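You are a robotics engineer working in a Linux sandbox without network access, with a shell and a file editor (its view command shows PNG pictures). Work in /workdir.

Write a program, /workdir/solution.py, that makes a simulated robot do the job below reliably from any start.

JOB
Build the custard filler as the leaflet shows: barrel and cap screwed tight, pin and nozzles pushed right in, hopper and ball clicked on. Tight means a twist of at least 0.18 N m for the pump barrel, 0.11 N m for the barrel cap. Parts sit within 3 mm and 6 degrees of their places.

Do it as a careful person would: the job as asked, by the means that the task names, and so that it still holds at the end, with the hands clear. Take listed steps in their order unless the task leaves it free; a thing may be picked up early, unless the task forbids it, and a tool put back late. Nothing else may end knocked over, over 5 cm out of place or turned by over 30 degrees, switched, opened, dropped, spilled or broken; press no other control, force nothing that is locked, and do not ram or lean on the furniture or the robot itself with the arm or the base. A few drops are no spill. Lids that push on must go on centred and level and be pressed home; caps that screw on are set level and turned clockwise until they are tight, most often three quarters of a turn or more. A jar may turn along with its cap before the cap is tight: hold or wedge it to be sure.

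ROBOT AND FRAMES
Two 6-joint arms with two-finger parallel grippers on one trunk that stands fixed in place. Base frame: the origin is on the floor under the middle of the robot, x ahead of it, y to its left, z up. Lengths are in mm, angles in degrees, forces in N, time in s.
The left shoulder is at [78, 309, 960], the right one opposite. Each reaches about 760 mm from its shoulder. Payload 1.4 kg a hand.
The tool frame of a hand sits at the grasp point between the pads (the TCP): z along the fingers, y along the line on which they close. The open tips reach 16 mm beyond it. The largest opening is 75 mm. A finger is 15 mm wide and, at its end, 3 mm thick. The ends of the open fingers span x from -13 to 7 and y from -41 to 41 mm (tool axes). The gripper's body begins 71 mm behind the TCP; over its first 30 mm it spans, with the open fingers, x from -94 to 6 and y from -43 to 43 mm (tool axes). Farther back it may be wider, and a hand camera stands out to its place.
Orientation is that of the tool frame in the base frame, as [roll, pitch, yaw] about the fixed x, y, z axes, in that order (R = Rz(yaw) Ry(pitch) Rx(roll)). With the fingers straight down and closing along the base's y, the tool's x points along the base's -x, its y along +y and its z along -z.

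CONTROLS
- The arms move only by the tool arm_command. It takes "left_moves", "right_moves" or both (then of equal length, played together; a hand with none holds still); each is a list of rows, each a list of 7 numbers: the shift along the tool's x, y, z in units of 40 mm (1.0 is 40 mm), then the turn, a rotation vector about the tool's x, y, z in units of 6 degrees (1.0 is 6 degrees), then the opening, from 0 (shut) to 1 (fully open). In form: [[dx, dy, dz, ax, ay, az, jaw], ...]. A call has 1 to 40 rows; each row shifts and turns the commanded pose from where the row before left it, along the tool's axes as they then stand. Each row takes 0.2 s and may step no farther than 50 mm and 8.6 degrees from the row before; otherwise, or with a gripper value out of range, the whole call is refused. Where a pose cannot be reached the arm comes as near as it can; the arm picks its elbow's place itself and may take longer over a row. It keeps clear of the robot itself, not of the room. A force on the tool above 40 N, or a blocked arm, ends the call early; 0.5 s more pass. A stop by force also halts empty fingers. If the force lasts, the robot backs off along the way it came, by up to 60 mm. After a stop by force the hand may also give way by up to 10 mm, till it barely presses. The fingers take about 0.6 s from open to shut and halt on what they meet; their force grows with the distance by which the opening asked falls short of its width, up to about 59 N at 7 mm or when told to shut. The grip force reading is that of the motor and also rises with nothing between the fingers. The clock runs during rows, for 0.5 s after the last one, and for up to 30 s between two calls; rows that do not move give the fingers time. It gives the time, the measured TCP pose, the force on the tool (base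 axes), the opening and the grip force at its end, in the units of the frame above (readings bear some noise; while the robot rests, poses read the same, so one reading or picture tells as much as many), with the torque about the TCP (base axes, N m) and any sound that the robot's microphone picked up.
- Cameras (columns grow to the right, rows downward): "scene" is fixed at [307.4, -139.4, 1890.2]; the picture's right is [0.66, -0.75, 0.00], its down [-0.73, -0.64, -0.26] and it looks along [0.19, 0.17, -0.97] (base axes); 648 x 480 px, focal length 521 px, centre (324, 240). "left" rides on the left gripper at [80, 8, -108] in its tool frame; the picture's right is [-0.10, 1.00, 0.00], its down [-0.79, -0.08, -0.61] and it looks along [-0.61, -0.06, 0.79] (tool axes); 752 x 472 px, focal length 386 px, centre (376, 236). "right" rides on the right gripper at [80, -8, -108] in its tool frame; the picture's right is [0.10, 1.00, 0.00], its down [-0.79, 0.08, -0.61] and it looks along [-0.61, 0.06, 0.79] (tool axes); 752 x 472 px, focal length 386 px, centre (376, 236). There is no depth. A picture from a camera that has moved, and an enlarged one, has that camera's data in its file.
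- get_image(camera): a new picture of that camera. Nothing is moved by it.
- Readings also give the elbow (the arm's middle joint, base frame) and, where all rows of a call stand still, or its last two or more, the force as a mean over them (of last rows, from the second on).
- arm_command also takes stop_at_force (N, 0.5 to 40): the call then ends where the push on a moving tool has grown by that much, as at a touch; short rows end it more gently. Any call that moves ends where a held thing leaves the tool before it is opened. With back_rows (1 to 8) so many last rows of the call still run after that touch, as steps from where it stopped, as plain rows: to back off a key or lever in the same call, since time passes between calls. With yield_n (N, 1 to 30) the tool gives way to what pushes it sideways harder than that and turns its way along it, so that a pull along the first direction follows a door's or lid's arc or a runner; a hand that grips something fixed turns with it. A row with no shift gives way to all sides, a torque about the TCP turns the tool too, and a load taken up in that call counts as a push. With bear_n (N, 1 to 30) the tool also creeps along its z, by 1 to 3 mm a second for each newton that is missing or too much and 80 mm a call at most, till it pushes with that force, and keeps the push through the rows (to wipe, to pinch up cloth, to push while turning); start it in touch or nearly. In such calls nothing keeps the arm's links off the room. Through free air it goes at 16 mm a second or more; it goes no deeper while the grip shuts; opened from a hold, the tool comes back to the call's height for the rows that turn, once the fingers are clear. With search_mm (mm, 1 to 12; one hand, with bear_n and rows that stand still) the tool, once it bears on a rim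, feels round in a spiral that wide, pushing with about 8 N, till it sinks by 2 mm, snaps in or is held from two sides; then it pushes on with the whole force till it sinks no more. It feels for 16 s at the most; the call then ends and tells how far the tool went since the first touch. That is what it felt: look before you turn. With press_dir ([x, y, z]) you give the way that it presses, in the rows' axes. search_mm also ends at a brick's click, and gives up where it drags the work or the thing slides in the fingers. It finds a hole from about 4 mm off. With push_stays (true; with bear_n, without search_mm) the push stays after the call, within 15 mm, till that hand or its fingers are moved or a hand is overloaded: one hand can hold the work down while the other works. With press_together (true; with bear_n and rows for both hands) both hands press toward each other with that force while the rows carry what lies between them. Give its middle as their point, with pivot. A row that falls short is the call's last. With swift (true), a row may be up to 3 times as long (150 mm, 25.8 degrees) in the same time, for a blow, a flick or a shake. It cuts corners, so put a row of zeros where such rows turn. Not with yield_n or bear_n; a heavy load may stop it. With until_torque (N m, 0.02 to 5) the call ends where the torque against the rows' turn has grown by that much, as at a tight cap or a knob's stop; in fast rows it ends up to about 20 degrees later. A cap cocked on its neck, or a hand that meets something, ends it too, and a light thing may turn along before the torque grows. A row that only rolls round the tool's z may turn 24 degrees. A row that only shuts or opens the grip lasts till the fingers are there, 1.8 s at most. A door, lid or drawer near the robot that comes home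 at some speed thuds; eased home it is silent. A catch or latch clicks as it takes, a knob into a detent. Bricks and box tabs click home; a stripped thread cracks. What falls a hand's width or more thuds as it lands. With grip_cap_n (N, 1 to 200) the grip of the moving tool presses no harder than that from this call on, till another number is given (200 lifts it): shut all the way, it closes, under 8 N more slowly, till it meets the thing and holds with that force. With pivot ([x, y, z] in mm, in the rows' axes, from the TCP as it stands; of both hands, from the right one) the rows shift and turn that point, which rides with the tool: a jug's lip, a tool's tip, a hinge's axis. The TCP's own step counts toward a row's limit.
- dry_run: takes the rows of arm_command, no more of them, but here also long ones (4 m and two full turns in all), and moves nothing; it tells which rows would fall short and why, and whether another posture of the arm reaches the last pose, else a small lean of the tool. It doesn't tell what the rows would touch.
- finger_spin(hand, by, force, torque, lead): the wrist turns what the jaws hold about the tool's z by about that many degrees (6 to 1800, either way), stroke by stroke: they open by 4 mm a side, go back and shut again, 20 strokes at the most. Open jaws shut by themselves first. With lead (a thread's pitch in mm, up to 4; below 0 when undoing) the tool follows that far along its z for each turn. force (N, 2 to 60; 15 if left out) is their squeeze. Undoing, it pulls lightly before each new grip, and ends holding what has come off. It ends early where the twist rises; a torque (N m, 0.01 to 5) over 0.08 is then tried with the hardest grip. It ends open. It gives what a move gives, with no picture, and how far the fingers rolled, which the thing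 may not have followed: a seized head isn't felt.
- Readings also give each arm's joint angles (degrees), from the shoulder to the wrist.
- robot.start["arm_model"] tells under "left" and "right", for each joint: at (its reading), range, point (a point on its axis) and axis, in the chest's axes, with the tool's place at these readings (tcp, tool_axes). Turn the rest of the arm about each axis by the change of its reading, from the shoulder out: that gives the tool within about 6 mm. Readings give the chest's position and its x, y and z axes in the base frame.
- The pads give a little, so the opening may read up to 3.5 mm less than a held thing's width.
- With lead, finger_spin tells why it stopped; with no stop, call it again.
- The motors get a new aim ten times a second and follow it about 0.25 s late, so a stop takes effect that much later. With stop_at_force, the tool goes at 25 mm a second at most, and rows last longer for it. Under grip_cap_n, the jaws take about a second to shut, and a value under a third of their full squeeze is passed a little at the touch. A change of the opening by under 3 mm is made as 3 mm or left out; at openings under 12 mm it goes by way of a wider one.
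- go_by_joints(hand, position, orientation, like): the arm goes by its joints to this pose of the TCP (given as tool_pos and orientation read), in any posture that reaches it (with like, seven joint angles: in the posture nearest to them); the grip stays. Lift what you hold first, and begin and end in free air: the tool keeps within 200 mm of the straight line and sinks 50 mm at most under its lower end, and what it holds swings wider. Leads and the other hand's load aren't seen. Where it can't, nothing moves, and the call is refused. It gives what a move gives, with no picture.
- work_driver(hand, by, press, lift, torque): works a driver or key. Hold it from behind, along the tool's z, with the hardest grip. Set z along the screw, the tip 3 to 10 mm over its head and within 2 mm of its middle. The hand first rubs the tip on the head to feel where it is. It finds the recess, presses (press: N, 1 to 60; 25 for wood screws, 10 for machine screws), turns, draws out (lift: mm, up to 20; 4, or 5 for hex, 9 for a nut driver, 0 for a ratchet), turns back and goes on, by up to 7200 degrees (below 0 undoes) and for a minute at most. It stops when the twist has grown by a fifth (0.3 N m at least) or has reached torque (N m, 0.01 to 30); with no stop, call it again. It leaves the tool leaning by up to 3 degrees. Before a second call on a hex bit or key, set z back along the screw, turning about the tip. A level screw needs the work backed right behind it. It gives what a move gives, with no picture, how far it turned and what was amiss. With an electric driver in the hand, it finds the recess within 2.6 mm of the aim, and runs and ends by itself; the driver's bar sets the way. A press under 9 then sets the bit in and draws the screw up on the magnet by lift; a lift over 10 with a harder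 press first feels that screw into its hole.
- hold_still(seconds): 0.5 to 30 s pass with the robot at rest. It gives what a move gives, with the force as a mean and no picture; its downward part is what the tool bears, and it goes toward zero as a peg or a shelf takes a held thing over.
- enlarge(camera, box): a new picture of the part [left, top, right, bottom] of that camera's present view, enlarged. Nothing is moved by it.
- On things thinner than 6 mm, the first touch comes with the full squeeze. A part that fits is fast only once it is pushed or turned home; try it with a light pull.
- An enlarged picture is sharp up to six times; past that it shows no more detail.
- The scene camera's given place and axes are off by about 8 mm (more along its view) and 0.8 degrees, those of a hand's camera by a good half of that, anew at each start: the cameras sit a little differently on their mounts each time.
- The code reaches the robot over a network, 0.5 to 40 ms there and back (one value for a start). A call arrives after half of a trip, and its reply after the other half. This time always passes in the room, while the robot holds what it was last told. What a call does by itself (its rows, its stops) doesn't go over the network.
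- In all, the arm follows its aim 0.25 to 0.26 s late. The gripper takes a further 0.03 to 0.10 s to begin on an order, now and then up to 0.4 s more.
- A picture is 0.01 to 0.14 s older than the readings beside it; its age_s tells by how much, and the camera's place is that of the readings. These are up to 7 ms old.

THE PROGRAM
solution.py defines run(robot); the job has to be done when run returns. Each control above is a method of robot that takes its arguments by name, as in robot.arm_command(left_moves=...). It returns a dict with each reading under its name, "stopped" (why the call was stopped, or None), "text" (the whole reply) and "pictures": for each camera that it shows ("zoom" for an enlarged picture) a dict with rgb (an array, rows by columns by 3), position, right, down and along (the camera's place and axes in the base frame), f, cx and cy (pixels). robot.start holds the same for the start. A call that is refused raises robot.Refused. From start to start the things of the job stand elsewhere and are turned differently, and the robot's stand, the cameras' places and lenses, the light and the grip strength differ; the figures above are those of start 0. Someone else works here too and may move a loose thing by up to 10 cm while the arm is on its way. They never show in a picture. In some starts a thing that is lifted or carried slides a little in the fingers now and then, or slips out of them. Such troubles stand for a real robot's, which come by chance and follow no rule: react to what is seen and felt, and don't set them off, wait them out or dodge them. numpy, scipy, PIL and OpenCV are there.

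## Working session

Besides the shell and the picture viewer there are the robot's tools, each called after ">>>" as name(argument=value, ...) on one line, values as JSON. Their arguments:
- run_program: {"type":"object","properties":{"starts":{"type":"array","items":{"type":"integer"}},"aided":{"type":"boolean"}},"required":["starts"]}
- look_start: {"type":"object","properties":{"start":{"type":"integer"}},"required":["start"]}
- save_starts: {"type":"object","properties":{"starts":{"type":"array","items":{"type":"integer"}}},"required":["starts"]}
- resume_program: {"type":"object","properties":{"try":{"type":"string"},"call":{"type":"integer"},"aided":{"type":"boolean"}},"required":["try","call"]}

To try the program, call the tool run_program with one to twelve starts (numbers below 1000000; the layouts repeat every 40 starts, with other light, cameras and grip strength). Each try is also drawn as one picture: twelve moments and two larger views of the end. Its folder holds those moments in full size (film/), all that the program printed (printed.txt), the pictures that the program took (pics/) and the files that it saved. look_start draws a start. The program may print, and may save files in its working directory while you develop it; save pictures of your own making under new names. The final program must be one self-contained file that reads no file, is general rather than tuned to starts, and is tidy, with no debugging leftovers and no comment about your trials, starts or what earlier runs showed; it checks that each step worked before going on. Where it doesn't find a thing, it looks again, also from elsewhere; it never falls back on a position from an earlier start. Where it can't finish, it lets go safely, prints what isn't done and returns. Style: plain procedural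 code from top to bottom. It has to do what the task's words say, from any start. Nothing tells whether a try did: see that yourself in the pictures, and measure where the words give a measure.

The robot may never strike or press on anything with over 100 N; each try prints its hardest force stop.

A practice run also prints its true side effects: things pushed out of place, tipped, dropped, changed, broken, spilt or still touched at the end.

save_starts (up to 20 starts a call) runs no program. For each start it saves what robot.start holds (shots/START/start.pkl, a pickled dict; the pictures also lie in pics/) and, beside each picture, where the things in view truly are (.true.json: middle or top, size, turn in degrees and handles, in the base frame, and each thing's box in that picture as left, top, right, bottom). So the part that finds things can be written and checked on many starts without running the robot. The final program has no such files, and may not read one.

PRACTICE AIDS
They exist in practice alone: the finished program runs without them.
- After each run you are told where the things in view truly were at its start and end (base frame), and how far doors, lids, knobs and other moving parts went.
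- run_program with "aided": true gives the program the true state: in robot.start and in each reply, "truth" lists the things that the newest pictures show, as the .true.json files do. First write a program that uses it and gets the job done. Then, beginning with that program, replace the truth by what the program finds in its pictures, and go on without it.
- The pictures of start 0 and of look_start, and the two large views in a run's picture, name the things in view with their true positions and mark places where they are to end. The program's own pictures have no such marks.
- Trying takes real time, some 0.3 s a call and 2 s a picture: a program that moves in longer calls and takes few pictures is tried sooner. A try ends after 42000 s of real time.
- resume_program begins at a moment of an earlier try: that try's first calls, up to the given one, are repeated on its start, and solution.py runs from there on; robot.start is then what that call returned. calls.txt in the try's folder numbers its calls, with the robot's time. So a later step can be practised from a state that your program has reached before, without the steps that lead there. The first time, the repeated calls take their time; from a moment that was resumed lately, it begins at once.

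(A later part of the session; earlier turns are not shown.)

```bash
cd /workdir/dev; cat src/c_vision.py src/d_arm.py
```

```text
# ---------------------------------------------------------------- fitting shapes to pictures
# A picture carries its camera's pose in the base frame, and the shape of the hand that hides some of it.

def project(picture, points):
    local = carried(inverse(picture['pose']), points)
    scale = picture['f'] / np.maximum(local[..., 2:], 1e-3)
    return local[..., :2] * scale + [picture['cx'] - 0.5, picture['cy'] - 0.5]


def in_view(picture, points, blockers):
    pixels, eye = project(picture, points), picture['pose'][:3, 3]
    seen = ((pixels > 3) & (pixels < np.array(picture['rgb'].shape[1::-1]) - 4)).all(1)
    seen[seen] = ~hidden(picture['hand'], points[seen], eye, -1.2)
    seen[seen] = ~hidden(blockers, points[seen], eye, 0.25)
    return seen


def visible_edges(picture, shape, blockers, spacing):
    """Points on the shape's edges that the picture should show, their pixels and the edges' normals there."""
    eye = picture['pose'][:3, 3]
    away = length(carried(shape[0]['frame'], shape[0]['middle']) - eye)
    points, directions = outline(shape, eye, spacing * max(away, 80) / picture['f'])
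    seen = in_view(picture, points, shape + blockers)
    pixels = project(picture, points[seen])
    along = project(picture, points[seen] + 0.1 * directions[seen]) - pixels
    return points[seen], pixels, along[:, ::-1] * [-1, 1] / (length(along)[:, None] + 1e-9)


def gradients(picture):
    if 'gradients' not in picture:
        smooth = cv2.GaussianBlur(np.sqrt(picture['rgb'].astype('f4') + 20) * 24, (0, 0), 0.9)
        picture['gradients'] = [cv2.Sobel(smooth, cv2.CV_32F, k, 1 - k, scale=1 / 8) for k in (1, 0)]
        picture['grain'] = max(1.0, 2.5 * float(np.median(length(picture['gradients'][0][::4, ::4]))))
    return picture['gradients']


def edge_maps(picture, blur):
    """How much each pixel looks like an edge, for eight directions of its normal."""
    if 'maps' not in picture:
        gx, gy = gradients(picture)
        xx, xy, yy = (cv2.GaussianBlur(np.einsum('ijk,ijk->ij', a, b), (0, 0), 0.7)
                      for a, b in ((gx, gx), (gx, gy), (gy, gy)))
        across = [np.sqrt(np.maximum(0, cos * cos * xx + 2 * cos * sin * xy + sin * sin * yy))
                  for angle in np.arange(8) * np.pi / 8 for cos, sin in [np.float32([np.cos(angle), np.sin(angle)])]]
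        picture['maps'] = {0: [np.maximum(0, across[k] - 1.5 * across[k - 4]) / (across[k] + 2 * picture['grain'])
                               for k in range(8)]}
    maps = picture['maps']
    if blur not in maps:
        maps[blur] = np.stack([cv2.GaussianBlur(m, (0, 0), blur) - cv2.blur(m, (int(8 * blur + 9) | 1,) * 2)
                               for m in maps[0]])
    return maps[blur]


def edge_score(picture, pixels, normals, blur):
    """How well edge points lie on the picture's edges; the points run along the last axis but one."""
    maps = edge_maps(picture, blur)
    way = np.rint(np.arctan2(normals[..., 1], normals[..., 0]) * 8 / np.pi).astype(int) % 8
    at = np.rint(pixels.clip(0, np.array(maps.shape[:0:-1]) - 1)).astype(int)
    return maps[way, at[..., 1], at[..., 0]].sum(-1) * blur


def match(picture, pixels, normals, sigma):
    """For each edge point: how far along its normal the picture's edge lies, and how sure that is (0 to 1)."""
    gx, gy = gradients(picture)
    steps = np.arange(-int(3 * sigma + 2.5), int(3 * sigma + 2.5) + 1)
    nx, ny, along, across = normals[:, :1], normals[:, 1:], 0, 0
    for side in (-1.5, 0, 1.5):
        x, y = np.float32(pixels[:, :1] + steps * nx + side * ny), np.float32(pixels[:, 1:] + steps * ny - side * nx)
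        a, b = cv2.remap(gx, x, y, cv2.INTER_CUBIC), cv2.remap(gy, x, y, cv2.INTER_CUBIC)
        across = across + (a * nx[..., None] + b * ny[..., None]) / 3
        along = along + (a * ny[..., None] - b * nx[..., None]) / 3
    before, here, after = (length(across)[:, k:len(steps) - 2 + k] for k in range(3))
    peak = (here > before) & (here >= after)
    offset = steps[1:-1] + np.where(peak, 0.5 * (before - after) / np.minimum(before - 2 * here + after, -1e-6), 0)
    strength = np.maximum(0, here - 1.5 * length(along)[:, 1:-1]) ** 2 / (here ** 2 + (1.5 * picture['grain']) ** 2)
    weight = peak * strength * np.sqrt(here / (here.max(1)[:, None] + 1e-6)) * np.exp(-0.5 * (offset / sigma) ** 2)
    total = weight.sum(1)
    return (weight * offset).sum(1) / (total + 1e-9), total / (total + 0.15)


def fit(pictures, shape, guess, frame, spread, blockers=()):
    """Moves a shape from a guessed pose until its edges lie on those of the pictures.

    spread tells how far off the guess may be: shifts along the axes of frame, then turns about them.
    Gives the pose and the share of its edges that were found.
    """
    spread = np.array(spread, float)

    def moved(x):
        return frame @ twist(x * spread) @ inverse(frame)

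    def linearise(x, spacing):
        views, now = [], moved(x)
        nudges = [moved(x + 0.01 * unit) @ inverse(now) for unit in np.eye(6)]
        for picture in pictures:
            points, pixels, normals = visible_edges(picture, placed(shape, now @ guess), list(blockers), spacing)
            if len(points):
                slopes = np.stack([project(picture, carried(nudge, points)) - pixels for nudge in nudges], 2) / 0.01
                views.append((picture, pixels, normals, slopes))
        return views

    rng, x = np.random.default_rng(0), np.zeros(6)
    views = linearise(x, 5)
    total = sum(len(view[1]) for view in views)
    if total < 10:
        return guess, 0.0
    metric = sum(np.einsum('iak,ial->kl', view[3], view[3]) for view in views) / total
    size = np.sqrt(np.trace(metric))
    views = [(picture, *(array[keep] for array in arrays)) for picture, *arrays in views
             for keep in [rng.random(len(arrays[0])) < 300 / total]]

    def best(trials, blur, count):
        score = sum(edge_score(picture, pixels + (trials @ slopes.reshape(-1, 6).T).reshape(len(trials), -1, 2),
                               normals, blur) for picture, pixels, normals, slopes in views)
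        return trials[np.argsort(0.0015 * (trials ** 2).sum(1) - score / min(total, 300))[:count]]

    trials = rng.normal(size=(int(np.clip(120 * size, 500, 4000)), 6)) * 1.3 * (spread > 0)
    for blur in [b for b in (6, 3, 3, 1.5, 1.5, 1.5) if b <= max(1.5, size / 2.5)]:
        trials = best(trials, blur, 25)
        scatter = np.linalg.cholesky(np.linalg.inv(metric * 6 / blur ** 2 + 3 * np.eye(6)))
        trials = np.vstack([trials, np.repeat(trials, 20, 0) + rng.normal(size=(500, 6)) @ scatter.T * (spread > 0)])
    x, quality = best(trials, 1.5, 1)[0], 0.0
    for sigma in (2.5, 1.5, 1.0, 1.0):
        stiffness, pull, weights = np.eye(6), -x, []
        for picture, pixels, normals, slopes in linearise(x, 5):
            offset, weight = match(picture, pixels, normals, sigma)
            rows = np.einsum('ia,iak->ik', normals, slopes)
            stiffness = stiffness + 0.4 * rows.T @ (rows * weight[:, None])
            pull = pull + 0.4 * rows.T @ (weight * offset)
            weights.extend(weight)
        x, quality = x + np.linalg.solve(stiffness, pull), sum(weights) / (len(weights) + 5)
    return twist(untwist(moved(x) @ guess)), quality


def peaks(places, scores, apart, count):
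    """The indices of the best places that lie some way apart."""
    found, scores = [], scores.copy()
    while len(found) < count and scores.max() > 0:
        found.append(scores.argmax())
        scores[length(places - places[found[-1]]) < apart] = 0
    return found


def colours(picture, points):
    """The logarithms of red / green, blue / green and brightness where the picture shows the points."""
    if 'colours' not in picture:
        red, green, blue = np.log(cv2.GaussianBlur(picture['rgb'].astype('f4'), (0, 0), 1.2) + 12).transpose(2, 0, 1)
        picture['colours'] = np.dstack([red - green, blue - green, green])
    at = np.rint(project(picture, points).clip(0, np.array(picture['rgb'].shape[1::-1]) - 1)).astype(int)
    return picture['colours'][at[..., 1], at[..., 0]]


# ---------------------------------------------------------------- the robot and the room

SIDE, OTHER = {'left': 1, 'right': -1}, {'left': 'right', 'right': 'left'}
LOWEST, HIGHEST = np.array([[-148, -88, 20, -88, 2, -118], [173, 118, 175, 88, 178, 118]])
FOREARM, CROOK = np.hypot(245, 60), np.degrees(np.arctan2(60, 245))
STIFFNESS = np.radians([80, 80, 80, 10, 10, 10])  # N m for each degree that a joint is short of its aim
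FRICTION_LAG = np.array([0.27, 0.8, 0.8, 0.6, 0.4, 0.45])
STRAIN = 172  # an aim much farther than this from the tool counts as a blocked arm
BACKLASH = np.array([0.17, 0, 0, 0, 0.12, 0])
HOME = np.array([-20, -8, 100, 80, 90, 0.0])
STAND = [box(-90, 190, -420, 420, 825, 895), lathe([(0, 895), (30, 895), (30, 1900), (0, 1900)], shift([-20, 0, 0]))]

KNUCKLE = [(7.9, 0, -13), (7.9, 6.4, -13), (-29.5, 0, -12), (-29.5, 3, -13)]
HEEL = [(8.7, 0, -56), (8.7, 24, -56), (-39, 0, -27), (-39, 24, -56)]
FINGER = [KNUCKLE + [(7.2, 0, 15.5), (7.2, 2.2, 14.2), (-4.7, 0, 16.5), (-4, 2.2, 15.5)],
          KNUCKLE + HEEL + [(8.7, 18, -42.6)], HEEL + [(-94, 0, -43), (-94, 0, -56), (-94, 24, -56)]]
FINGERS = {side: [hull(np.array(piece) * [1, side, 1]) for piece in FINGER] for side in (1, -1)}
PALM = box(-95, 9, -62, 62, -101, -55)
FINGER_POINTS = np.unique(np.vstack([outline(FINGERS[1][:1], Z, 8)[0], outline(FINGERS[1][1:], Z, 22)[0],
                                     *FINGER]).round(), axis=0)
HAND_BALLS = np.array([(x, y, -83, 14) for x in range(-82, 0, 19) for y in (-31, -10, 10, 31)]
                      + [(-44, 0, -120, 44), (-44, 0, -166, 44), (85, 0, -114, 26), (55, 0, -128, 16), (25, 0, -138, 16)])
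FINGER_EDGES = [[(7.22, 2.11, 14.13), (7.88, 6.34, -12.82), (8.67, 17.89, -42.58)],
                [(-4.7, -0.11, 16.44), (-16.85, -0.15, 2.89), (-28.4, 0.45, -11.04), (-38.96, 0.57, -26.72)],
                [(7.22, 2.11, 14.13), (6.76, 0, 15.3), (-4.7, -0.11, 16.44)]]

# What the program knows. world: the poses of the body and the board, of the loose parts, and (in the body's frame)
# of the fitted ones. arms: each arm's aim, readings and calibration, and what it holds.
controls = None
world = {}
arms = {}


def links(hand, joints):
    """The frames that the six joints carry, and last the tool's; the joints' axes are in joint_axes."""
    joints = np.asarray(joints, float) - [0, 0, 90, 0, 90, 0]
    origins = [(60, 300 * SIDE[hand], 960), (20, 0, 0), (0, 0, 264), (245, 0, 60), (74, 0, 0), (0, 0, 0)]
    frames = [np.eye(4)]
    for k, (origin, axis) in enumerate(zip(origins, joint_axes(hand))):
        frames.append(frames[-1] @ shift(origin) @ turn(axis, joints[..., k]))
    return frames[1:] + [frames[-1] @ shift([166.3, 0, -44]) @ turn(Y, 90)]


def joint_axes(hand):
    return [-SIDE[hand] * Z, Y, Y, Y, SIDE[hand] * Z, -SIDE[hand] * X]


def joints_for(hand, tool):
    """The joint angles for a pose of the tool; out of reach, the elbow comes out straight."""
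    side = SIDE[hand]
    x, y, z, position = np.moveaxis(tool[..., :3, :], -1, 0)
    wrist = position - 166.3 * z - 44 * x - [60, 300 * side, 960]
    heading = np.arctan2(wrist[..., 1], wrist[..., 0])
    ahead = np.stack([np.cos(heading), np.sin(heading), 0 * heading], -1)
    pitch = np.arctan2((z * ahead).sum(-1), z[..., 2]) % (2 * np.pi)
    yaw = np.arcsin(np.cross(ahead, z)[..., 2].clip(-1, 1))
    out, up = length(wrist[..., :2]) - 20 - 74 * np.sin(pitch), wrist[..., 2] - 74 * np.cos(pitch)
    elbow = np.arccos(((out ** 2 + up ** 2 - 264 ** 2 - FOREARM ** 2) / (2 * 264 * FOREARM)).clip(-1, 1))
    shoulder = np.arctan2(out, up) - np.arctan2(FOREARM * np.sin(elbow), 264 + FOREARM * np.cos(elbow))
    top = np.sin(pitch)[..., None] * Z - np.cos(pitch)[..., None] * ahead
    roll = np.arctan2((top * y).sum(-1), -(top * x).sum(-1))
    angles = [-side * heading, shoulder, elbow, pitch - shoulder - elbow, side * yaw, -side * roll]
    return np.degrees(np.stack(angles, -1)) + [0, 0, CROOK, -CROOK, 90, 0]


def room_in_joints(joints):
    """How far the joints are from their limits."""
    return np.minimum(joints - LOWEST, HIGHEST - joints).min(-1)


def tool_of(hand):
    return links(hand, arms[hand]['joints'] + arms[hand]['offsets'])[-1]


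def hand_shape(gap):
    return [PALM] + [solid for side in (1, -1) for solid in placed(FINGERS[side], shift([0, side * gap / 2, 0]))]


def arm_balls(frames):
    """The middles and radii of balls that cover the forearm, the wrist and the hand without its fingers."""
    balls = [(2, (245 * k / 6, 0, 60 * k / 6, 42)) for k in range(7)] + [(3, (35, 0, 50, 40)), (3, (74, 0, 62, 40))]
    balls += [(6, ball) for ball in HAND_BALLS]
    middles = np.stack([frames[k][..., :3, :] @ [*ball[:3], 1] for k, ball in balls], -2)
    return middles, np.array([ball[3] for _, ball in balls])


def arm_shape(hand):
    """The shape of a forearm and its hand as they stand."""
    frames = links(hand, arms[hand]['joints'] + arms[hand]['offsets'])
    balls = [placed([sphere(radius, radius)], shift(middle - radius * Z))[0] for middle, radius in zip(*arm_balls(frames))]
    return balls + placed(hand_shape(arms[hand]['gap']), frames[6])


def things(without=()):
    """The shape of the body and of all parts that stand about or are fitted."""
    poses = {**world['loose'], **{name: world['body'] @ seat for name, seat in world['fitted'].items()}}
    shape = [] if 'body' in without else placed(BODY, world['body'])
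    return shape + [solid for name, at in poses.items() if name not in without
                    for solid in placed(kind(name)['shape'], at)]


def clearance(hand, joints, gap, shape, load=np.zeros((0, 3)), tips=True):
    """For each posture: how far the arm, and a load (points in the tool's frame), keep from a shape and the room."""
    frames = links(hand, joints)
    fingers = FINGER_POINTS[tips | (FINGER_POINTS[:, 2] < 0)] + [0, gap / 2, 0]
    local, (middles, radii) = np.vstack([fingers, fingers * [1, -1, 1], load]), arm_balls(frames)
    points = np.hstack([middles, local @ frames[6][:, :3, :3].transpose(0, 2, 1) + frames[6][:, None, :3, 3]])
    other_arm = arms[OTHER[hand]]['stays'] or [box(-100, 300, *np.sort(-SIDE[hand] * np.array([220, 460])), 915, 1350)]
    on_board = carried(inverse(world['board']), points)
    leaflet = np.maximum(180 + 0.3 * on_board[..., 2] - on_board[..., 1], on_board[..., 2] - 300)
    gaps = np.minimum.reduce([distance(shape + world['unseen'] + STAND, points, 80), on_board[..., 2], leaflet,
                              distance(other_arm, points, 100) - 20])
    return (gaps - np.r_[radii, np.zeros(len(local))]).min(1)


# ---------------------------------------------------------------- moving
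# The joints are springs with friction. Each move therefore aims a little past its goal, by the lag that the joint
# last showed in that direction, and a push is made by aiming as far past the contact as the force takes.

def note(reply):
    """Takes in the readings of a reply."""
    world['snaps'] += 'snap' in str(reply.get('heard'))
    for hand, arm in arms.items():
        rotation = Rotation.from_euler('xyz', reply[hand + '_orientation'], degrees=True).as_matrix()
        angles = np.delete(reply[hand + '_joint angles'], 2)
        # The pose reading is finer than the angle readings, except where the elbow is almost straight.
        errors = untwist(inverse(links(hand, angles + np.eye(7, 6))[-1]) @ pose(rotation, reply[hand + '_tool_pos']))
        errors *= [0.4, 0.4, 0.4, 1, 1, 1]
        slopes = errors[6] - errors[:6]
        arm['read'] = angles + np.linalg.solve(slopes @ slopes.T + np.eye(6), slopes @ errors[6])
        arm['joints'] = np.clip(arm.get('joints', arm['read']), arm['read'] - BACKLASH, arm['read'] + BACKLASH)
        arm['gap'] = reply[hand + '_finger_gap']
        arm['force'] = np.array(reply.get(hand + '_mean force') or reply[hand + '_force'])
        arm['torque'] = np.array(reply[hand + '_ft_torque'])
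    return reply


def set_aim(hand, joints):
    """Goes to a posture close by with the absolute command, after which the arm's aim is known exactly."""
    tool = links(hand, joints)[-1]
    angles = Rotation.from_matrix(tool[:3, :3]).as_euler('xyz', degrees=True)
    note(controls.go_by_joints(hand=hand, position=tool[:3, 3].tolist(), orientation=angles.tolist()))
    arms[hand].update(aim=np.array(joints), aim_known=True, rested=False)


def on_aim(hand):
    """In free air: whether the arm follows its aim as it should."""
    return arms[hand]['aim_known'] and np.abs(arms[hand]['aim'] - arms[hand]['read']).max() < 3.5


def play(hand, aims, **options):
    """Runs through the aims (joint angles), a row for each. Gives the last reply."""
    arm, path = arms[hand], [arms[hand]['aim']]
    arm['rested'] = False
    for aim in np.clip(aims, LOWEST - 5 * np.eye(6)[2], HIGHEST):
        step = untwist(inverse(links(hand, path[-1])[-1]) @ links(hand, aim)[-1])
        path.extend(np.linspace(path[-1], aim, int(max(length(step[:3]) / 44, length(step[3:]) / 7.8)) + 2)[1:])
    tools = links(hand, path)[-1]
    rows = np.c_[untwist(inverse(tools[:-1]) @ tools[1:]) / [40, 40, 40, 6, 6, 6], [arm['jaw'] / 75] * (len(path) - 1)]
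    for first in range(0, len(rows), 40):
        reply = note(controls.arm_command(**{hand + '_moves': rows[first:first + 40].tolist()}, **options))
        if reply['stopped']:
            for either in arms.values():  # a stop drops the aims of both arms
                either.update(aim=either['read'], aim_known=False)
            return reply
        arm['aim_known'] &= 'out of reach' not in reply['text']
    arm['aim'] = path[-1]
    return reply


def open_jaw(hand, opening):
    arms[hand].update(jaw=min(opening, 75), held=None)
    play(hand, [arms[hand]['aim']])


def shut_jaw(hand, force):
    arms[hand]['jaw'] = 0
    play(hand, [arms[hand]['aim']] * 3, grip_cap_n=force)


def resting(hand):
    """The aim that leaves each joint where it is, in the middle of what its friction holds."""
    return arms[hand]['read'] + (arms[hand]['lag'][0] - arms[hand]['lag'][1]) / 2


def follow(hand, path, **options):
    """Moves along true postures, leading each joint by its lag."""
    arm = arms[hand]
    path = np.vstack([arm['joints'], path - arm['offsets']])
    steps, moving = np.diff(path, axis=0), np.abs(path - path[0]).max(0) > 0.12
    ways = np.where(np.abs(steps) > 0.01, np.sign(steps), np.sign(path[-1] - path[0]))
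    aims = path[1:] + ways * (np.where(ways > 0, *arm['lag']) + BACKLASH)
    reply = play(hand, np.where(moving, [*aims, aims[-1]], resting(hand)), **options)
    return reply, ways[-1] * (np.abs(path[-1] - path[0]) > 0.6)


def glide(hand, goal, speed=60, learn=False, **options):
    """Moves the tool in a straight line. In free air it can learn the joints' lag on the way."""
    arm, start = arms[hand], tool_of(hand)
    step = untwist(inverse(start) @ goal)
    count = int(max(length(step[:3]), 4 * length(step[3:])) / (0.2 * speed)) + 1
    tools = np.array([start @ twist(step * k / count) for k in range(1, count + 1)])
    reply, ways = follow(hand, joints_for(hand, tools), **options)
    log('    glide', (joints_for(hand, goal) - joints_for(hand, start)).round(1), 'err', (joints_for(hand, goal) - arm['joints'] - arm['offsets']).round(2), 'aim-read', (arm['aim'] - arm['read']).round(2), 'L' * learn)  #dev
    if learn and on_aim(hand):
        lag = np.clip((arm['aim'] - arm['read']) * ways, -1, 2.5)
        arm['lag'] += 0.5 * np.array([ways > 0, ways < 0]) * (lag - arm['lag'])
    return reply


def settle(hand, goal, way=-Z):
    """Comes to rest at a pose after a short run-up in every joint, ready to go on along way."""
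    if not on_aim(hand):
        log('RESYNC', (arms[hand]['aim'] - arms[hand]['read']).round(1))  #dev
        set_aim(hand, arms[hand]['read'])
    joints = joints_for(hand, goal)
    run_up = joints - joints_for(hand, shift(-12 * way) @ goal)
    run_up = np.where(run_up < -0.02, -1, 1) * np.maximum(np.abs(run_up), [0.45, 0.8, 0.8, 0.8, 0.8, 0.8])
    follow(hand, np.linspace(arms[hand]['joints'] + arms[hand]['offsets'], joints - run_up, 3)[1:])
    glide(hand, goal, 35, learn=True)


def levers(hand, point):
    """How far a point of the hand moves for a degree of each joint, and about which axes it turns."""
    frames = links(hand, arms[hand]['joints'] + arms[hand]['offsets'])
    axes = np.array([frame[:3, :3] @ axis for frame, axis in zip(frames, joint_axes(hand))])
    return np.radians(np.cross(axes, point - np.array(frames[:6])[:, :3, 3])), axes


def trim(hand, point, target):
    """Sets the wrist so that the shoulder alone will bring a point of the tool down onto a target.

    Joints at rest stay stuck, which makes this finer than a move of the whole arm.
    """
    arm, extra = arms[hand], np.zeros(6)
    for count in range(7):
        here = carried(tool_of(hand), point)
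        moves, needed = levers(hand, here)[0], np.zeros(6)
        needed[[1, 3, 4]] = np.linalg.solve(moves[[1, 3, 4]].T, target - here)
        misses = length(moves[:, :2]) * np.abs(needed) * [0, 0, 0, 1, 1, 0]
        log('    trim', (needed * length(moves[:, :2]))[3:5].round(2), (here - target)[2].round(1))  #dev
        if misses.max() < 0.5 + 0.1 * count:
            return
        if count == 0:
            ways = np.where(needed < 0, -1, 1)
            lags = np.where(ways > 0, *arm['lag']) + BACKLASH
        extra += 0.5 * needed * (count > 0) * (misses > 0.45)
        goal = arm['joints'] + needed + extra
        aims = [goal - ways * (lags + 0.8)] * 2 + [goal + ways * lags] * 2
        play(hand, np.where(misses > 0.45, aims, resting(hand)))


def push(hand, tool, point, forces, **options):
    """Aims at a pose of the tool, and past it by what it takes to push at a point with each force in turn."""
    arm, joints = arms[hand], joints_for(hand, tool)
    ways = np.clip(20 * (joints_for(hand, shift(forces[0] / length(forces[0])) @ tool) - joints), -1, 1)
    bends = np.asarray(forces) @ np.degrees(levers(hand, point)[0]).T / 1000 / STIFFNESS
    return play(hand, joints - arm['offsets'] + ways * np.where(ways > 0, *arm['lag']) + bends, **options)


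def backward(tool):
    """The level direction from the fingers toward the camera's side."""
    direction = (tool[:3, 0] - tool[:3, 2]) * [1, 1, 0]
    return direction / length(direction)


def load_of(hand):
    arm = arms[hand]
    return carried(arm['grip'], kind(arm['held'])['skin']) if arm['held'] else np.zeros((0, 3))


def route(hand, goal):
    """Postures that lead to a goal posture clear of everything, going up and over where need be."""
    arm, shape, load = arms[hand], things(), load_of(hand)
    nodes = [arm['joints'] + arm['offsets'], goal]
    ends = links(hand, nodes)[-1]
    end_room = clearance(hand, nodes, arm['gap'], shape, load)
    cruise = world['board'][2, 3] + 125 + length(load).max(initial=20).clip(None, 70)  # over the tallest loose part
    for tool, posture in zip(ends, list(nodes)):
        inward = ([60, 300 * SIDE[hand], 0] - tool[:3, 3]) * [1, 1, 0]
        for up in (0, 40, 90, 150, 220):
            for aside in (0 * Z, 0.12 * inward, 0.3 * inward, -0.3 * inward, 60 * backward(tool),
                          (45 + up / 2) * SIDE[hand] * Y)[up == 0:]:
                nodes.append(np.clip(joints_for(hand, shift(up * Z + aside) @ tool), LOWEST + 3, HIGHEST - 3))
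        nodes.append(np.r_[posture[0], HOME[1:]])
    tools, checked = links(hand, nodes)[-1], {}

    def span(a, b):
        return length(tools[a, :3, 3] - tools[b, :3, 3]) + 2 * np.abs(nodes[a] - nodes[b]).max()

    def free(a, b, widening):
        """Whether the way is high enough, and clear by a margin that widens with the distance from both ends."""
        if (a, b) not in checked:
            joints = np.linspace(nodes[a], nodes[b], int(span(a, b) / 18) + 2)
            points = links(hand, joints)[-1][:, :3, 3]
            offsets = points[:, None] - ends[:, :3, 3]
            floor = np.minimum(cruise, (ends[:, 2, 3] - 15 + 0.6 * length(offsets[..., :2])).min(1))
            gaps = clearance(hand, joints, arm['gap'], shape, load) if all(points[:, 2] >= floor) else -np.inf
            checked[a, b] = gaps, length(offsets)
        gaps, from_ends = checked[a, b]
        return np.all(gaps >= np.minimum(26, (end_room - 2 + widening * from_ends).min(1)))

    for widening in (0.15, 0.06, 0):
        queue, reached = [(0, 0, [0])], set()
        while queue:
            _, so_far, way = heapq.heappop(queue)
            if way[-1] in reached or (way[1:] and not free(*sorted(way[-2:]), widening)):
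                continue
            if way[-1] == 1:
                return [nodes[k] for k in way]
            reached.add(way[-1])
            for k in set(range(len(nodes))) - reached:
                cost = so_far + span(way[-1], k) + 30
                heapq.heappush(queue, (cost + 1.5 * span(k, 1), cost, way + [k]))
    raise Trouble('there is no free way for the %s arm' % hand)


def travel(hand, goal):
    """Goes to a pose of the tool, or to a posture, by a free way. The other arm goes home first, unless it has to stay."""
    arm, other = arms[hand], arms[OTHER[hand]]
    if not other['home'] and not other['stays']:
        travel(OTHER[hand], HOME)
    if not on_aim(hand):
        log('RESYNC', (arm['aim'] - arm['read']).round(1))  #dev
        set_aim(hand, arm['read'])
    posture = goal if goal is HOME else joints_for(hand, goal)
    if room_in_joints(posture) < -2:
        raise Trouble('the %s arm cannot reach where it has to go' % hand)
    stops, path = route(hand, posture), []
    for a, b in zip(stops, stops[1:]):
        step = untwist(inverse(links(hand, a)[-1]) @ links(hand, b)[-1])
        count = int(max(length(step[:3]) / 30, length(step[3:]) / 5.5, np.abs(b - a).max() / 7)) + 2
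        share = np.arange(1, count + 1) / count
        path.extend(a + np.outer(share - np.sin(2 * np.pi * share) / 10, b - a))
    arm['home'] = False
    reply, _ = follow(hand, np.array(path))
    if reply['stopped']:
        raise Trouble('the %s arm %s' % (hand, reply['stopped']))
    arm['home'] = goal is HOME
```

```bash
cd /workdir/dev; cat src/e_looking.py src/f_planning.py
```

```text
# ---------------------------------------------------------------- looking

BODY_MIDDLE = np.array([0, -20, 60.0])
BODY_INSIDE = filling(BODY, -99, 0, 100)
BOARD = box(-455, 475, -185, 140, -100, 0)
LOOSE_PARTS = box(-500, 520, -200, 150, 0, 115)


def camera_pose(picture):
    return pose(np.array([picture['right'], picture['down'], picture['along']]).T, picture['position'])


def snap(camera, points=None):
    """A picture from a camera, or an enlarged one that takes in the given points."""
    if camera in arms and not arms[camera].get('rested'):
        note(controls.hold_still(seconds=0.5))
        arms[camera]['rested'] = True
    if points is None:
        picture = controls.get_image(camera=camera)['pictures'][camera]
    else:
        whole = {**world['cameras'][camera], 'pose': eye_of(camera)}
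        size = np.array([whole['cx'], whole['cy']])
        pixels = project(whole, points)
        half = size * np.clip((np.ptp(pixels, axis=0) / 2 / size).max(), 0.3, 0.95)
        middle = np.clip((pixels.min(0) + pixels.max(0)) / 2, half, 2 * size - half)
        window = [int(round(edge)) for edge in (*(middle - half), *(middle + half))]
        picture = controls.enlarge(camera=camera, box=window)['pictures']['zoom']
    picture = dict(picture, pose=eye_of(camera), hand=[])
    if camera in arms:
        picture['hand'] = placed(hand_shape(arms[camera]['gap']), tool_of(camera))
    return picture


def eye_of(camera):
    return tool_of(camera) @ arms[camera]['mount'] if camera in arms else camera_pose(world['cameras'][camera])


def corners(middle, radius):
    return middle + radius * np.vstack([np.eye(3), -np.eye(3)])


def viewpoint(hand, target, away, tilt, swing=0, roll=0):
    """A free pose from which the hand's camera sees a point past the fingers, from that far away or farther."""
    outward = target[:2] - [60, 300 * SIDE[hand]]
    facing = pointing(np.degrees(np.arctan2(outward[1], outward[0])) + swing, tilt) @ turn(Z, roll)
    for more in (0, 40, 80, -40, 130, -80, 190, 260, -120):
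        tool = shift(target) @ facing @ shift(-arms[hand]['mount'][:3, 3] - (away + more) * np.array([-0.45, 0, 0.89]))
        joints = joints_for(hand, tool)
        if room_in_joints(joints) > 8 and clearance(hand, [joints], 75, things())[0] > 35:
            return tool
    return None


def find_body():
    """Seeks the body all over the scene camera's picture, by its edges."""
    picture = snap('scene')
    places = np.array([[x, y, 750.0] for x in range(150, 800, 9) for y in range(-650, 650, 9)])
    places = places[in_view(picture, places, [])]
    tiles, candidates = np.unique(places[:, :2] // 330, axis=0, return_inverse=True)[1], []
    for tile in (places[tiles == k] for k in range(tiles.max() + 1)):
        for yaw in range(0, 360, 8):
            at = shift(tile.mean(0)) @ turn(Z, yaw)
            points, _, normals = visible_edges(picture, placed(BODY[:6], at), [], 9)
            if len(points) > 40:
                pixels = project(picture, tile[:, None] + (points - at[:3, 3]))
                scores = edge_score(picture, pixels, normals, 2) / len(points)
                candidates.append((scores.max(), shift(tile[scores.argmax()]) @ turn(Z, yaw)))
    fits = [fit([picture], BODY, at, at, [6, 6, 12, 0.5, 0.5, 3])
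            for _, at in sorted(candidates, key=lambda candidate: -candidate[0])[:10]]
    at = max(fits, key=lambda result: result[1])[0]
    close = snap('scene', corners(carried(at, BODY_MIDDLE), 170))
    at, quality = fit([close], BODY, at, at, [4, 4, 12, 0.6, 0.6, 1.5])
    return shift(at[:3, 3]) @ turn(Z, np.degrees(np.arctan2(at[1, 0], at[0, 0]))), quality


def calibrate_camera(hand, pictures):
    """Finds where the camera sits on the hand, from the open fingers in its pictures."""
    arm = arms[hand]
    lines = [(np.array(edge[k:k + 2]) + [0, arm['gap'] / 2, 0]) * [1, side, 1]
             for side in (1, -1) for edge in FINGER_EDGES for k in range(len(edge) - 1)]
    shape = [dict(frame=np.eye(4), lines=lines, middle=np.zeros(3), radius=0, opaque=False)]
    pictures = [dict(picture, pose=arm['mount'], hand=[]) for picture in pictures]
    error, quality = fit(pictures, shape, np.eye(4), arm['mount'], [4, 4, 4, 0.4, 0.4, 0.4])
    if quality > 0.35:
        arm['mount'] = inverse(error) @ arm['mount']


def calibrate_joints(views, first_guess):
    """Finds the offsets of the joint readings and the body's pose that explain the hand cameras' views of it."""
    def misfit(numbers):
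        body, errors = first_guess @ shift(numbers[12:15]) @ turn(Z, numbers[15]), []
        for hand, joints, seen in views:
            eye = links(hand, joints + numbers[:12].reshape(2, 6)[list(SIDE).index(hand)])[-1] @ arms[hand]['mount']
            errors.extend(untwist(inverse(body @ shift(BODY_MIDDLE)) @ eye @ seen @ shift(BODY_MIDDLE)) * [1, 1, 1, 5, 5, 5])
        return np.r_[errors, numbers / ([1.5] * 12 + [15, 15, 15, 1.5])]

    numbers = least_squares(misfit, np.zeros(16), loss='soft_l1', f_scale=2).x
    arms['left']['offsets'], arms['right']['offsets'] = numbers[:6], numbers[6:12]
    world['body'] = world['board'] = first_guess @ shift(numbers[12:15]) @ turn(Z, numbers[15])


def nearer_hand(point):
    return min(SIDE, key=lambda hand: length(point[:2] - [60, 300 * SIDE[hand]]))


def calibrate(hand, views, first_guess):
    """Looks at the body and the board from several sides, to correct the hand's camera and joint readings."""
    pictures, known = [], 0
    for x, *view in ((0, 400, 15), (0, 270, 45, 0, -20), (0, 290, 35, 30), (0, 290, 35, -30, 15), (0, 380, 45),
                     (0, 450, 55, 0, 20), (0, 450, 40, -20), (-220, 380, 10), (-370, 340, 20, 15), (-340, 340, 20, -20),
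                     (220, 380, 10), (370, 340, 20, -15), (340, 340, 20, 20)):
        target = carried(world['body'], BODY_MIDDLE if x == 0 else [x, 10, 20])
        tool = viewpoint(hand, target, *view) if (known < 4 if x == 0 else nearer_hand(target) == hand) else None
        if tool is None:
            continue
        travel(hand, tool)
        settle(hand, tool)
        pictures.append(dict(snap(hand), joints=arms[hand]['joints']))
        if in_view(pictures[-1], carried(world['body'], BODY_INSIDE), []).mean() < 0.4:
            continue
        seen, middle = world['body'], world['body'] @ shift(BODY_MIDDLE)
        for spread in ([6, 6, 6, 1, 1, 1] if known else [16, 16, 16, 2.5, 2.5, 2.5], [3, 3, 3, 0.7, 0.7, 0.7]):
            seen, quality = fit(pictures[-1:], BODY, seen, middle, spread)
        if quality > 0.45:
            known += 1
            views.append((hand, arms[hand]['joints'], inverse(pictures[-1]['pose']) @ seen))
            calibrate_joints(views, first_guess)
    if not views:
        raise Trouble('the %s camera does not find the body' % hand)
    calibrate_camera(hand, pictures)
    calibrate_joints(views, first_guess)
    return pictures


def likeness(picture, part):
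    """A copy of the picture whose colours tell how much each pixel has the colour of a part."""
    wood = carried(world['board'], np.mgrid[-440:450:12, -170:120:12, 0:1].reshape(3, -1).T)
    wood = wood[in_view(picture, wood, things() + STAND)]
    if len(wood) < 10:
        return None
    colour = np.median(colours(picture, wood), 0) + part['colour']
    tolerance = 0.3 * np.abs(part['colour']) + [0.07, 0.05, 0.45]
    return dict(picture, colours=np.exp(-0.5 * (((picture['colours'] - colour) / tolerance) ** 2).sum(2)))


def search(pictures, name, around=None, step=12):
    """Seeks a part by its colour and then its edges: on the board, or anywhere within 130 mm of a point.

    step is the angle between the turns that are tried. Gives the pose and how well it fits, or None and 0.
    """
    part, others = kind(name), things([name]) + STAND
    round_part = part['axis'] is Z
    facings = pose(world['board'][:3, :3], np.zeros(3)) @ turn(Z, np.arange(0, 360, 360 if round_part else step))
    middle = part['middle'] * (Z if round_part else 1)
    places = np.mgrid[-560:580:4, -290:200:4, 1:2].reshape(3, -1).T - Z
    inland = -distance([BOARD], places - 50 * Z)
    places = carried(world['board'], places + np.outer(part['rest'] + middle[2] - 12 * (inland < 0), Z))
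    places = places[inland > 15 if around is None else length(places - around) < 130]
    places = places[distance(others, places) > 8]
    views = [(picture, like) for picture in pictures for like in [likeness(picture, part)] if like]

    def contrast(like, facing, at):
        return sum(sign * colours(like, at[..., None, :] + carried(facing, part[key] - middle)).mean(-1)
                   for sign, key in ((1, 'inside'), (-1, 'around')))

    scores, counts = np.zeros((len(facings), len(places))), np.full(len(places), 0.3)
    for picture, like in views:
        seen = in_view(picture, places, others)
        counts += seen
        seen &= colours(dict(like, colours=cv2.dilate(like['colours'], np.ones((25, 25)))), places) > 0.4
        scores[:, seen] += [contrast(like, facing, places[seen]) for facing in facings]
    best = None, 0
    for k in peaks(places, scores.max(0) / counts, 20, 6):
        for facing in facings[list({scores[:, k].argmax(), scores[:, k].argmax() - len(facings) // 2})]:
            at, worths = shift(places[k]) @ facing @ shift(-middle), []
            shares = [in_view(picture, carried(at, part['skin']), others).mean() for picture, _ in views]
            order = np.argsort([length(picture['pose'][:3, 3] - places[k]) for picture, _ in views])
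            for picture, like in [views[i] for i in order if shares[i] > max(0.6, max(shares) - 0.15)][:3]:
                wide = 3 if worths else 4 + 0.15 * length(part['skin'] - middle).max()
                spread = [wide, wide, 1.5, 0, 0, 0 if round_part else wide / 2]
                at, quality = fit([picture], part['shape'], at, at @ shift(middle), spread, others)
                worths.append(quality + 0.5 * contrast(like, pose(at[:3, :3], np.zeros(3)), carried(at, middle)))
            if distance(others, carried(at, part['skin'])).min() > -1:
                best = max(best, (at, (sum(worths) + 0.1) / (len(worths) + 0.25)), key=lambda result: result[1])
    return best


def survey(names, pictures=()):
    """Seeks parts all over the board, from more and more places, and gives those that it has not found."""
    pictures, missing = list(pictures), list(names)
    for name in names:
        world['loose'].pop(name, None)
    world['unseen'] = placed([LOOSE_PARTS], world['board'])
    for spots, view in (((), ()), ((-380, -170, 170, 380), (380, 12, 0)), ((400, 200, 0, -200, -400), (300, 25, 25)),
                        ((-400, -200, 0, 200, 400), (300, 25, -25))):
        for x in spots:
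            target = carried(world['board'], [x, -10, 10])
            tool = viewpoint(nearer_hand(target), target, *view)
            if tool is not None:
                travel(nearer_hand(target), tool)
                pictures.append(snap(nearer_hand(target)))
        for name in list(missing) if pictures else ():
            at, worth = search(pictures, name, step=12 if spots else 90)
            if worth > 0.55:
                world['loose'][name] = at
                missing.remove(name)
        if not missing:
            break
    world['unseen'] = []
    return missing


def get_ready():
    """Finds the body, calibrates both arms on it, and finds the parts."""
    world.update(cameras=controls.start['pictures'], loose={}, fitted={}, unseen=[], cradles=[], snaps=0, clicked=set())
    for hand in SIDE:
        arms[hand] = dict(offsets=np.zeros(6), lag=np.array([FRICTION_LAG] * 2), jaw=75, held=None, home=True, stays=[])
    note(controls.start)
    for hand, arm in arms.items():
        arm['mount'] = inverse(tool_of(hand)) @ camera_pose(world['cameras'][hand])
    for swing in (0, -50, 45):
        for hand in SIDE:
            set_aim(hand, HOME + [swing, 0, 0, 0, 0, 0])
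        at, quality = find_body()
        if quality > 0.42:
            break
    else:
        raise Trouble('the filler body is not to be seen')
    for hand in SIDE if swing else ():
        set_aim(hand, HOME)
    world.update(body=at, board=at, body_in_scene=at, body_lost=False, unseen=placed([LOOSE_PARTS], at))
    views = []
    pictures = {hand: calibrate(hand, views, at) for hand in SIDE}
    for hand, arm in arms.items():
        for picture in pictures[hand]:
            tool = links(hand, picture['joints'] + arm['offsets'])[-1]
            picture.update(pose=tool @ arm['mount'], hand=placed(hand_shape(75), tool))
    pairs = ('ring', 'cone', 'nozzle')
    survey([name + number for name in KIT for number in ((' 1', ' 2') if name in pairs else ('',))],
           pictures['left'] + pictures['right'])
    world['cradles'] = things(['body'] + [name for name in world['loose'] if not kind(name)['rest']])


# ---------------------------------------------------------------- choosing grasps

FINGERTIP, FINGER_CORNER = np.array([1, 0, 15.0]), np.array([7, 0, 15.5])

# The leaflet's order, and each part's seat in the body's frame.
SEATS = {'ring 1': (INLET, 0, 61.5), 'ring 2': (PUMP, 0, 61.5), 'cone 1': (INLET, 0, 70), 'cone 2': (PUMP, 0, 70),
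         'barrel': (PUMP, 0, 69.5), 'spring': (PUMP, 0, 82), 'piston': (PUMP, 0, 112), 'cap': (PUMP, 0, 135),
         'collar': (PUMP, 0, 153), 'handle': (0, 0, 194), 'pin': (0, -15.7, 194), 'ball': (118.2, 0, 202),
         'tray': (60, -92, 12), 'nozzle 1': (35, -56, 43.6), 'nozzle 2': (85, -56, 43.6),
         'hopper': (INLET, 0, 69.5), 'lid': (INLET, 0, 171)}

# pinches: where the lowest corner of the fingers may take the part. headings: which way they may point in its frame.
# steepest: how far they may tilt. width: across the pinch. squeeze: the grip's force.
# entry: how far from its seat the part comes to the mouth. lean: how it leans there. bite: how far past the mouth
# it counts as inside. play: how far off its line it may then seem. drop: how far from its seat it is let go.
# mate: the part that it goes into or onto. fit: whether it is loose, pushed in or pressed till it snaps. tight: the twist that it is screwed to.
HANDLING = {
    'ring': dict(pinches=[(x, 0, 6.5) for x in (-21, 21)], width=6, squeeze=12, entry=20.5, lean=8, bite=1.8, drop=15),
    'cone': dict(pinches=[(0, 0, 14)], width=12, squeeze=20, entry=12, drop=1),
    'barrel': dict(pinches=[(0, 0, 50)], width=44, squeeze=20, entry=12.5, drop=6, tight=0.18),
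    'spring': dict(pinches=[(0, 0, 17)], width=32, squeeze=10, entry=63, play=5, drop=49, mate='barrel'),
    'piston': dict(pinches=[(0, 0, 52)], width=12, squeeze=25, entry=33, play=5, drop=2, mate='barrel'),
    'cap': dict(pinches=[(0, 0, 3)], width=55.5, squeeze=25, entry=36, play=13, drop=6, mate='piston', tight=0.11),
    'collar': dict(pinches=[(0, 0, 3)], width=26, squeeze=25, entry=32, play=13, drop=3, mate='piston'),
    'handle': dict(pinches=[(118.3, 0, 9.5)], headings=(70, 90, 110, 250, 270, 290), width=8, squeeze=60, entry=20,
                   lean=10, play=12, drop=0),
    'pin': dict(pinches=[(0, 0.5, -4.5)], steepest=34, width=17.5, squeeze=60, entry=42, drop=14, fit='push'),
    'ball': dict(pinches=[(0, 0, 4)], width=32, squeeze=60, entry=16, play=6, drop=0.5, mate='handle', fit='snap'),
    'tray': dict(pinches=[(x, 0, 5) for x in (-48.7, 48.7)], headings=(90, 270), width=2.4, squeeze=30, entry=5,
                 play=5, drop=1),
    'nozzle': dict(pinches=[(0, -9, -7)], width=19.8, squeeze=60, entry=23, lean=8, bite=1.8, drop=0, fit='push'),
    'hopper': dict(pinches=[(x, 0, 86) for x in (-50.7, 50.7)], steepest=34, width=3.4, squeeze=40, entry=12.5, drop=1.5),
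    # The hopper only clicks on under a push along its middle, which it gets through the lid's knob.
    'lid': dict(pinches=[(0, 0, 15)], width=23, squeeze=30, entry=8, play=5, drop=1, mate='hopper', fit='snap'),
}


def grasp_at(pinch, heading, tilt, upright):
    """The tool's pose for a pinch. The more the fingers are tilted, the deeper they take an upright part."""
    tool = pointing(heading, tilt) @ shift(-FINGERTIP - upright * np.clip((tilt - 10) / 5, 0, 6) * X)
    return shift(pinch - Z * carried(tool, FINGER[0])[:, 2].min()) @ tool


for key, part in KIT.items():
    part.update(headings=(90,), steepest=54, lean=0, bite=4, play=3.5, mate=None, fit='loose', tight=0)
    part.update(HANDLING[key], way=Y if part['axis'] is Y else -Z)
    ways = list(itertools.product(part['pinches'], part['headings'], range(-2, part['steepest'] + 1, 4)))
    part['grasps'] = np.array([grasp_at(*way, part['axis'] is not Y) for way in ways])
    part['slant'] = np.array([abs(tilt - 20) / 150 for _, _, tilt in ways])
    if part['axis'] is Y:
        part.update(turns=turn(Y, np.arange(-60, 61, 5)), roll=np.abs(np.arange(-60, 61, 5)) / 150)
    else:
        part.update(turns=turn(Z, np.arange(0, 360, 6 if part['axis'] is Z else 180 if key == 'tray' else 360)), roll=0)


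def ease(hand, tools, gap, shape):
    """How well the arm can pass through each row of tool poses: above 0 if it can, and about 1 if with ease."""
    joints = joints_for(hand, tools)
    room = np.minimum((room_in_joints(joints) - 2) / 18, (joints[..., 2] - 22) / 45).min(-1)  # a bent elbow is steadier
    free, possible = np.full(room.shape, -1.0), room > 0
    if possible.any():
        gaps = clearance(hand, joints[possible].reshape(-1, 6), gap, shape, tips=False)
        free[possible] = (gaps.reshape(possible.sum(), -1).min(1) - 2) / 12
    return np.minimum(room, free).clip(None, 1) + 0.03 * (room + free).clip(None, 5) * (np.minimum(room, free) > 0)


def reach(name, at, seated=False):
    """For each hand and grasp: the ease of holding a part at a pose, and that pose with the part turned for it."""
    part = kind(name)
    steps = np.outer([part['drop'], part['entry'] + 10], -at[:3, :3] @ part['way']) if seated else np.outer([0, 35], Z)
    poses, shape = at @ part['turns'], things([name])
    tools = shift(steps) @ (poses @ part['grasps'][:, None])[:, :, None]
    eases = np.array([ease(hand, tools, min(75, part['width'] + (8 if seated else 18)), shape) for hand in SIDE])
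    eases = np.where(eases > 0, eases * (1 - part['roll'] * (1 if seated else 2)), -1)
    return eases.max(-1), poses[eases.argmax(-1)]


def best_grasp(name, source, target):
    """Of two reaches: the least ease, the hand, the tool's pose in the part's frame, and the part's two poses."""
    least = np.minimum(source[0], target[0])
    worth = np.where(least > 0, least + 0.2 * (source[0] + target[0]) - kind(name)['slant'], -9)
    k = np.unravel_index(worth.argmax(), worth.shape)
    log('  grasp', name, list(SIDE)[k[0]], 'tilt', round(np.degrees(np.arccos(-kind(name)['grasps'][k[1]][2, 2]))), source[0][k].round(2), target[0][k].round(2)) if least[k] > 0 and VERBOSE else 0  #dev
    return least[k], list(SIDE)[k[0]], kind(name)['grasps'][k[1]], source[1][k], target[1][k]


def free_places(name):
    """Poses on the board where a part could be set down."""
    part, taken = kind(name), placed(things([name]) + world['cradles'], inverse(world['board']))
    places = np.mgrid[-440:460:20, -160:130:20, 0:1].reshape(3, -1).T - part['low'] * Z
    skins = places[:, None] + part['skin']
    room = np.minimum(distance(taken, skins) - 15, -distance([BOARD], skins * [1, 1, 0] - 50 * Z)).min(1)
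    return [world['board'] @ shift(places[k]) @ turn(Z, yaw) for k in peaks(places, room, 60, 20)
            for yaw in ((0,) if part['axis'] is Z else (-20, 0, 20))]


def plan(name, goal):
    """Chooses how to take a part to its seat or, where no one grasp does that well, to a free place on the way.

    Gives the hand, the grasp, the part's poses at both ends, and whether that end is the seat.
    """
    source, target = reach(name, world['loose'][name]), reach(name, goal, True)
    least, *direct = best_grasp(name, source, target)
    best = 3 * least, *direct, True
    for place in free_places(name) if least < 0.25 else ():
        between = reach(name, place)
        first, *choice = best_grasp(name, source, between)
        second = best_grasp(name, between, target)[0]
        worth = min(first, second) + 0.2 * second - length(place[:3, 3] - world['loose'][name][:3, 3]) / 2000
        best = max(best, (worth if min(first, second) > 0 else -1, *choice, False), key=lambda result: result[0])
    if best[0] <= 0:
        raise Trouble('the %s is out of reach' % name)
    return best[1:]


def plan_strokes(name):
    """Chooses the hand and the grasp that can turn a fitted part farthest. Gives the tool's poses in the part's frame."""
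    post = placed([box(-24, 21, -25, 25, 61, 215)], world['body'])  # with a margin, since the body turns if it is brushed
    part, shape, best = kind(name), things([name]) + post, (0, None, [])
    holds = part['turns'][::-1] @ part['grasps'][:, None]
    for hand in SIDE:
        tools = (world['body'] @ shift(SEATS[name]) @ holds)[:, :, None]
        for row, eases in zip(holds, ease(hand, tools, part['width'] + 10, shape)):
            first = eases.argmin()
            for good, run in itertools.groupby(np.roll(np.arange(len(row)), -first), lambda k: eases[k] > 0.3):
                run = list(run)
                best = max(best, (good * eases[run].clip(0, 0.7).sum(), hand, row[run]), key=lambda result: result[0])
    if len(best[2]) < 4:
        raise Trouble('there is no room to turn the %s' % name)
    return best[1:]


def plan_touch(hand, spots, costs):
    """Chooses one of some spots in the body's frame, and the tool's pose there in which the shut fingers touch it."""
    ways = list(itertools.product(range(len(spots)), range(-60, 241, 20), (0, 15, 30, 42)))
    tools = np.array([shift(spots[k]) @ pointing(*way) @ shift(-FINGER_CORNER) for k, *way in ways])
    eases = ease(hand, shift(np.outer([0, 30], Z)) @ world['body'] @ tools[:, None], 0, things())
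    if eases.max() <= 0:
        raise Trouble('there is no room for the %s hand on the body' % hand)
    return tools[np.argmax(np.where(eases > 0, eases - [costs[k] + tilt / 300 for k, _, tilt in ways], -9))]


VERBOSE = True; log = print  #dev
```

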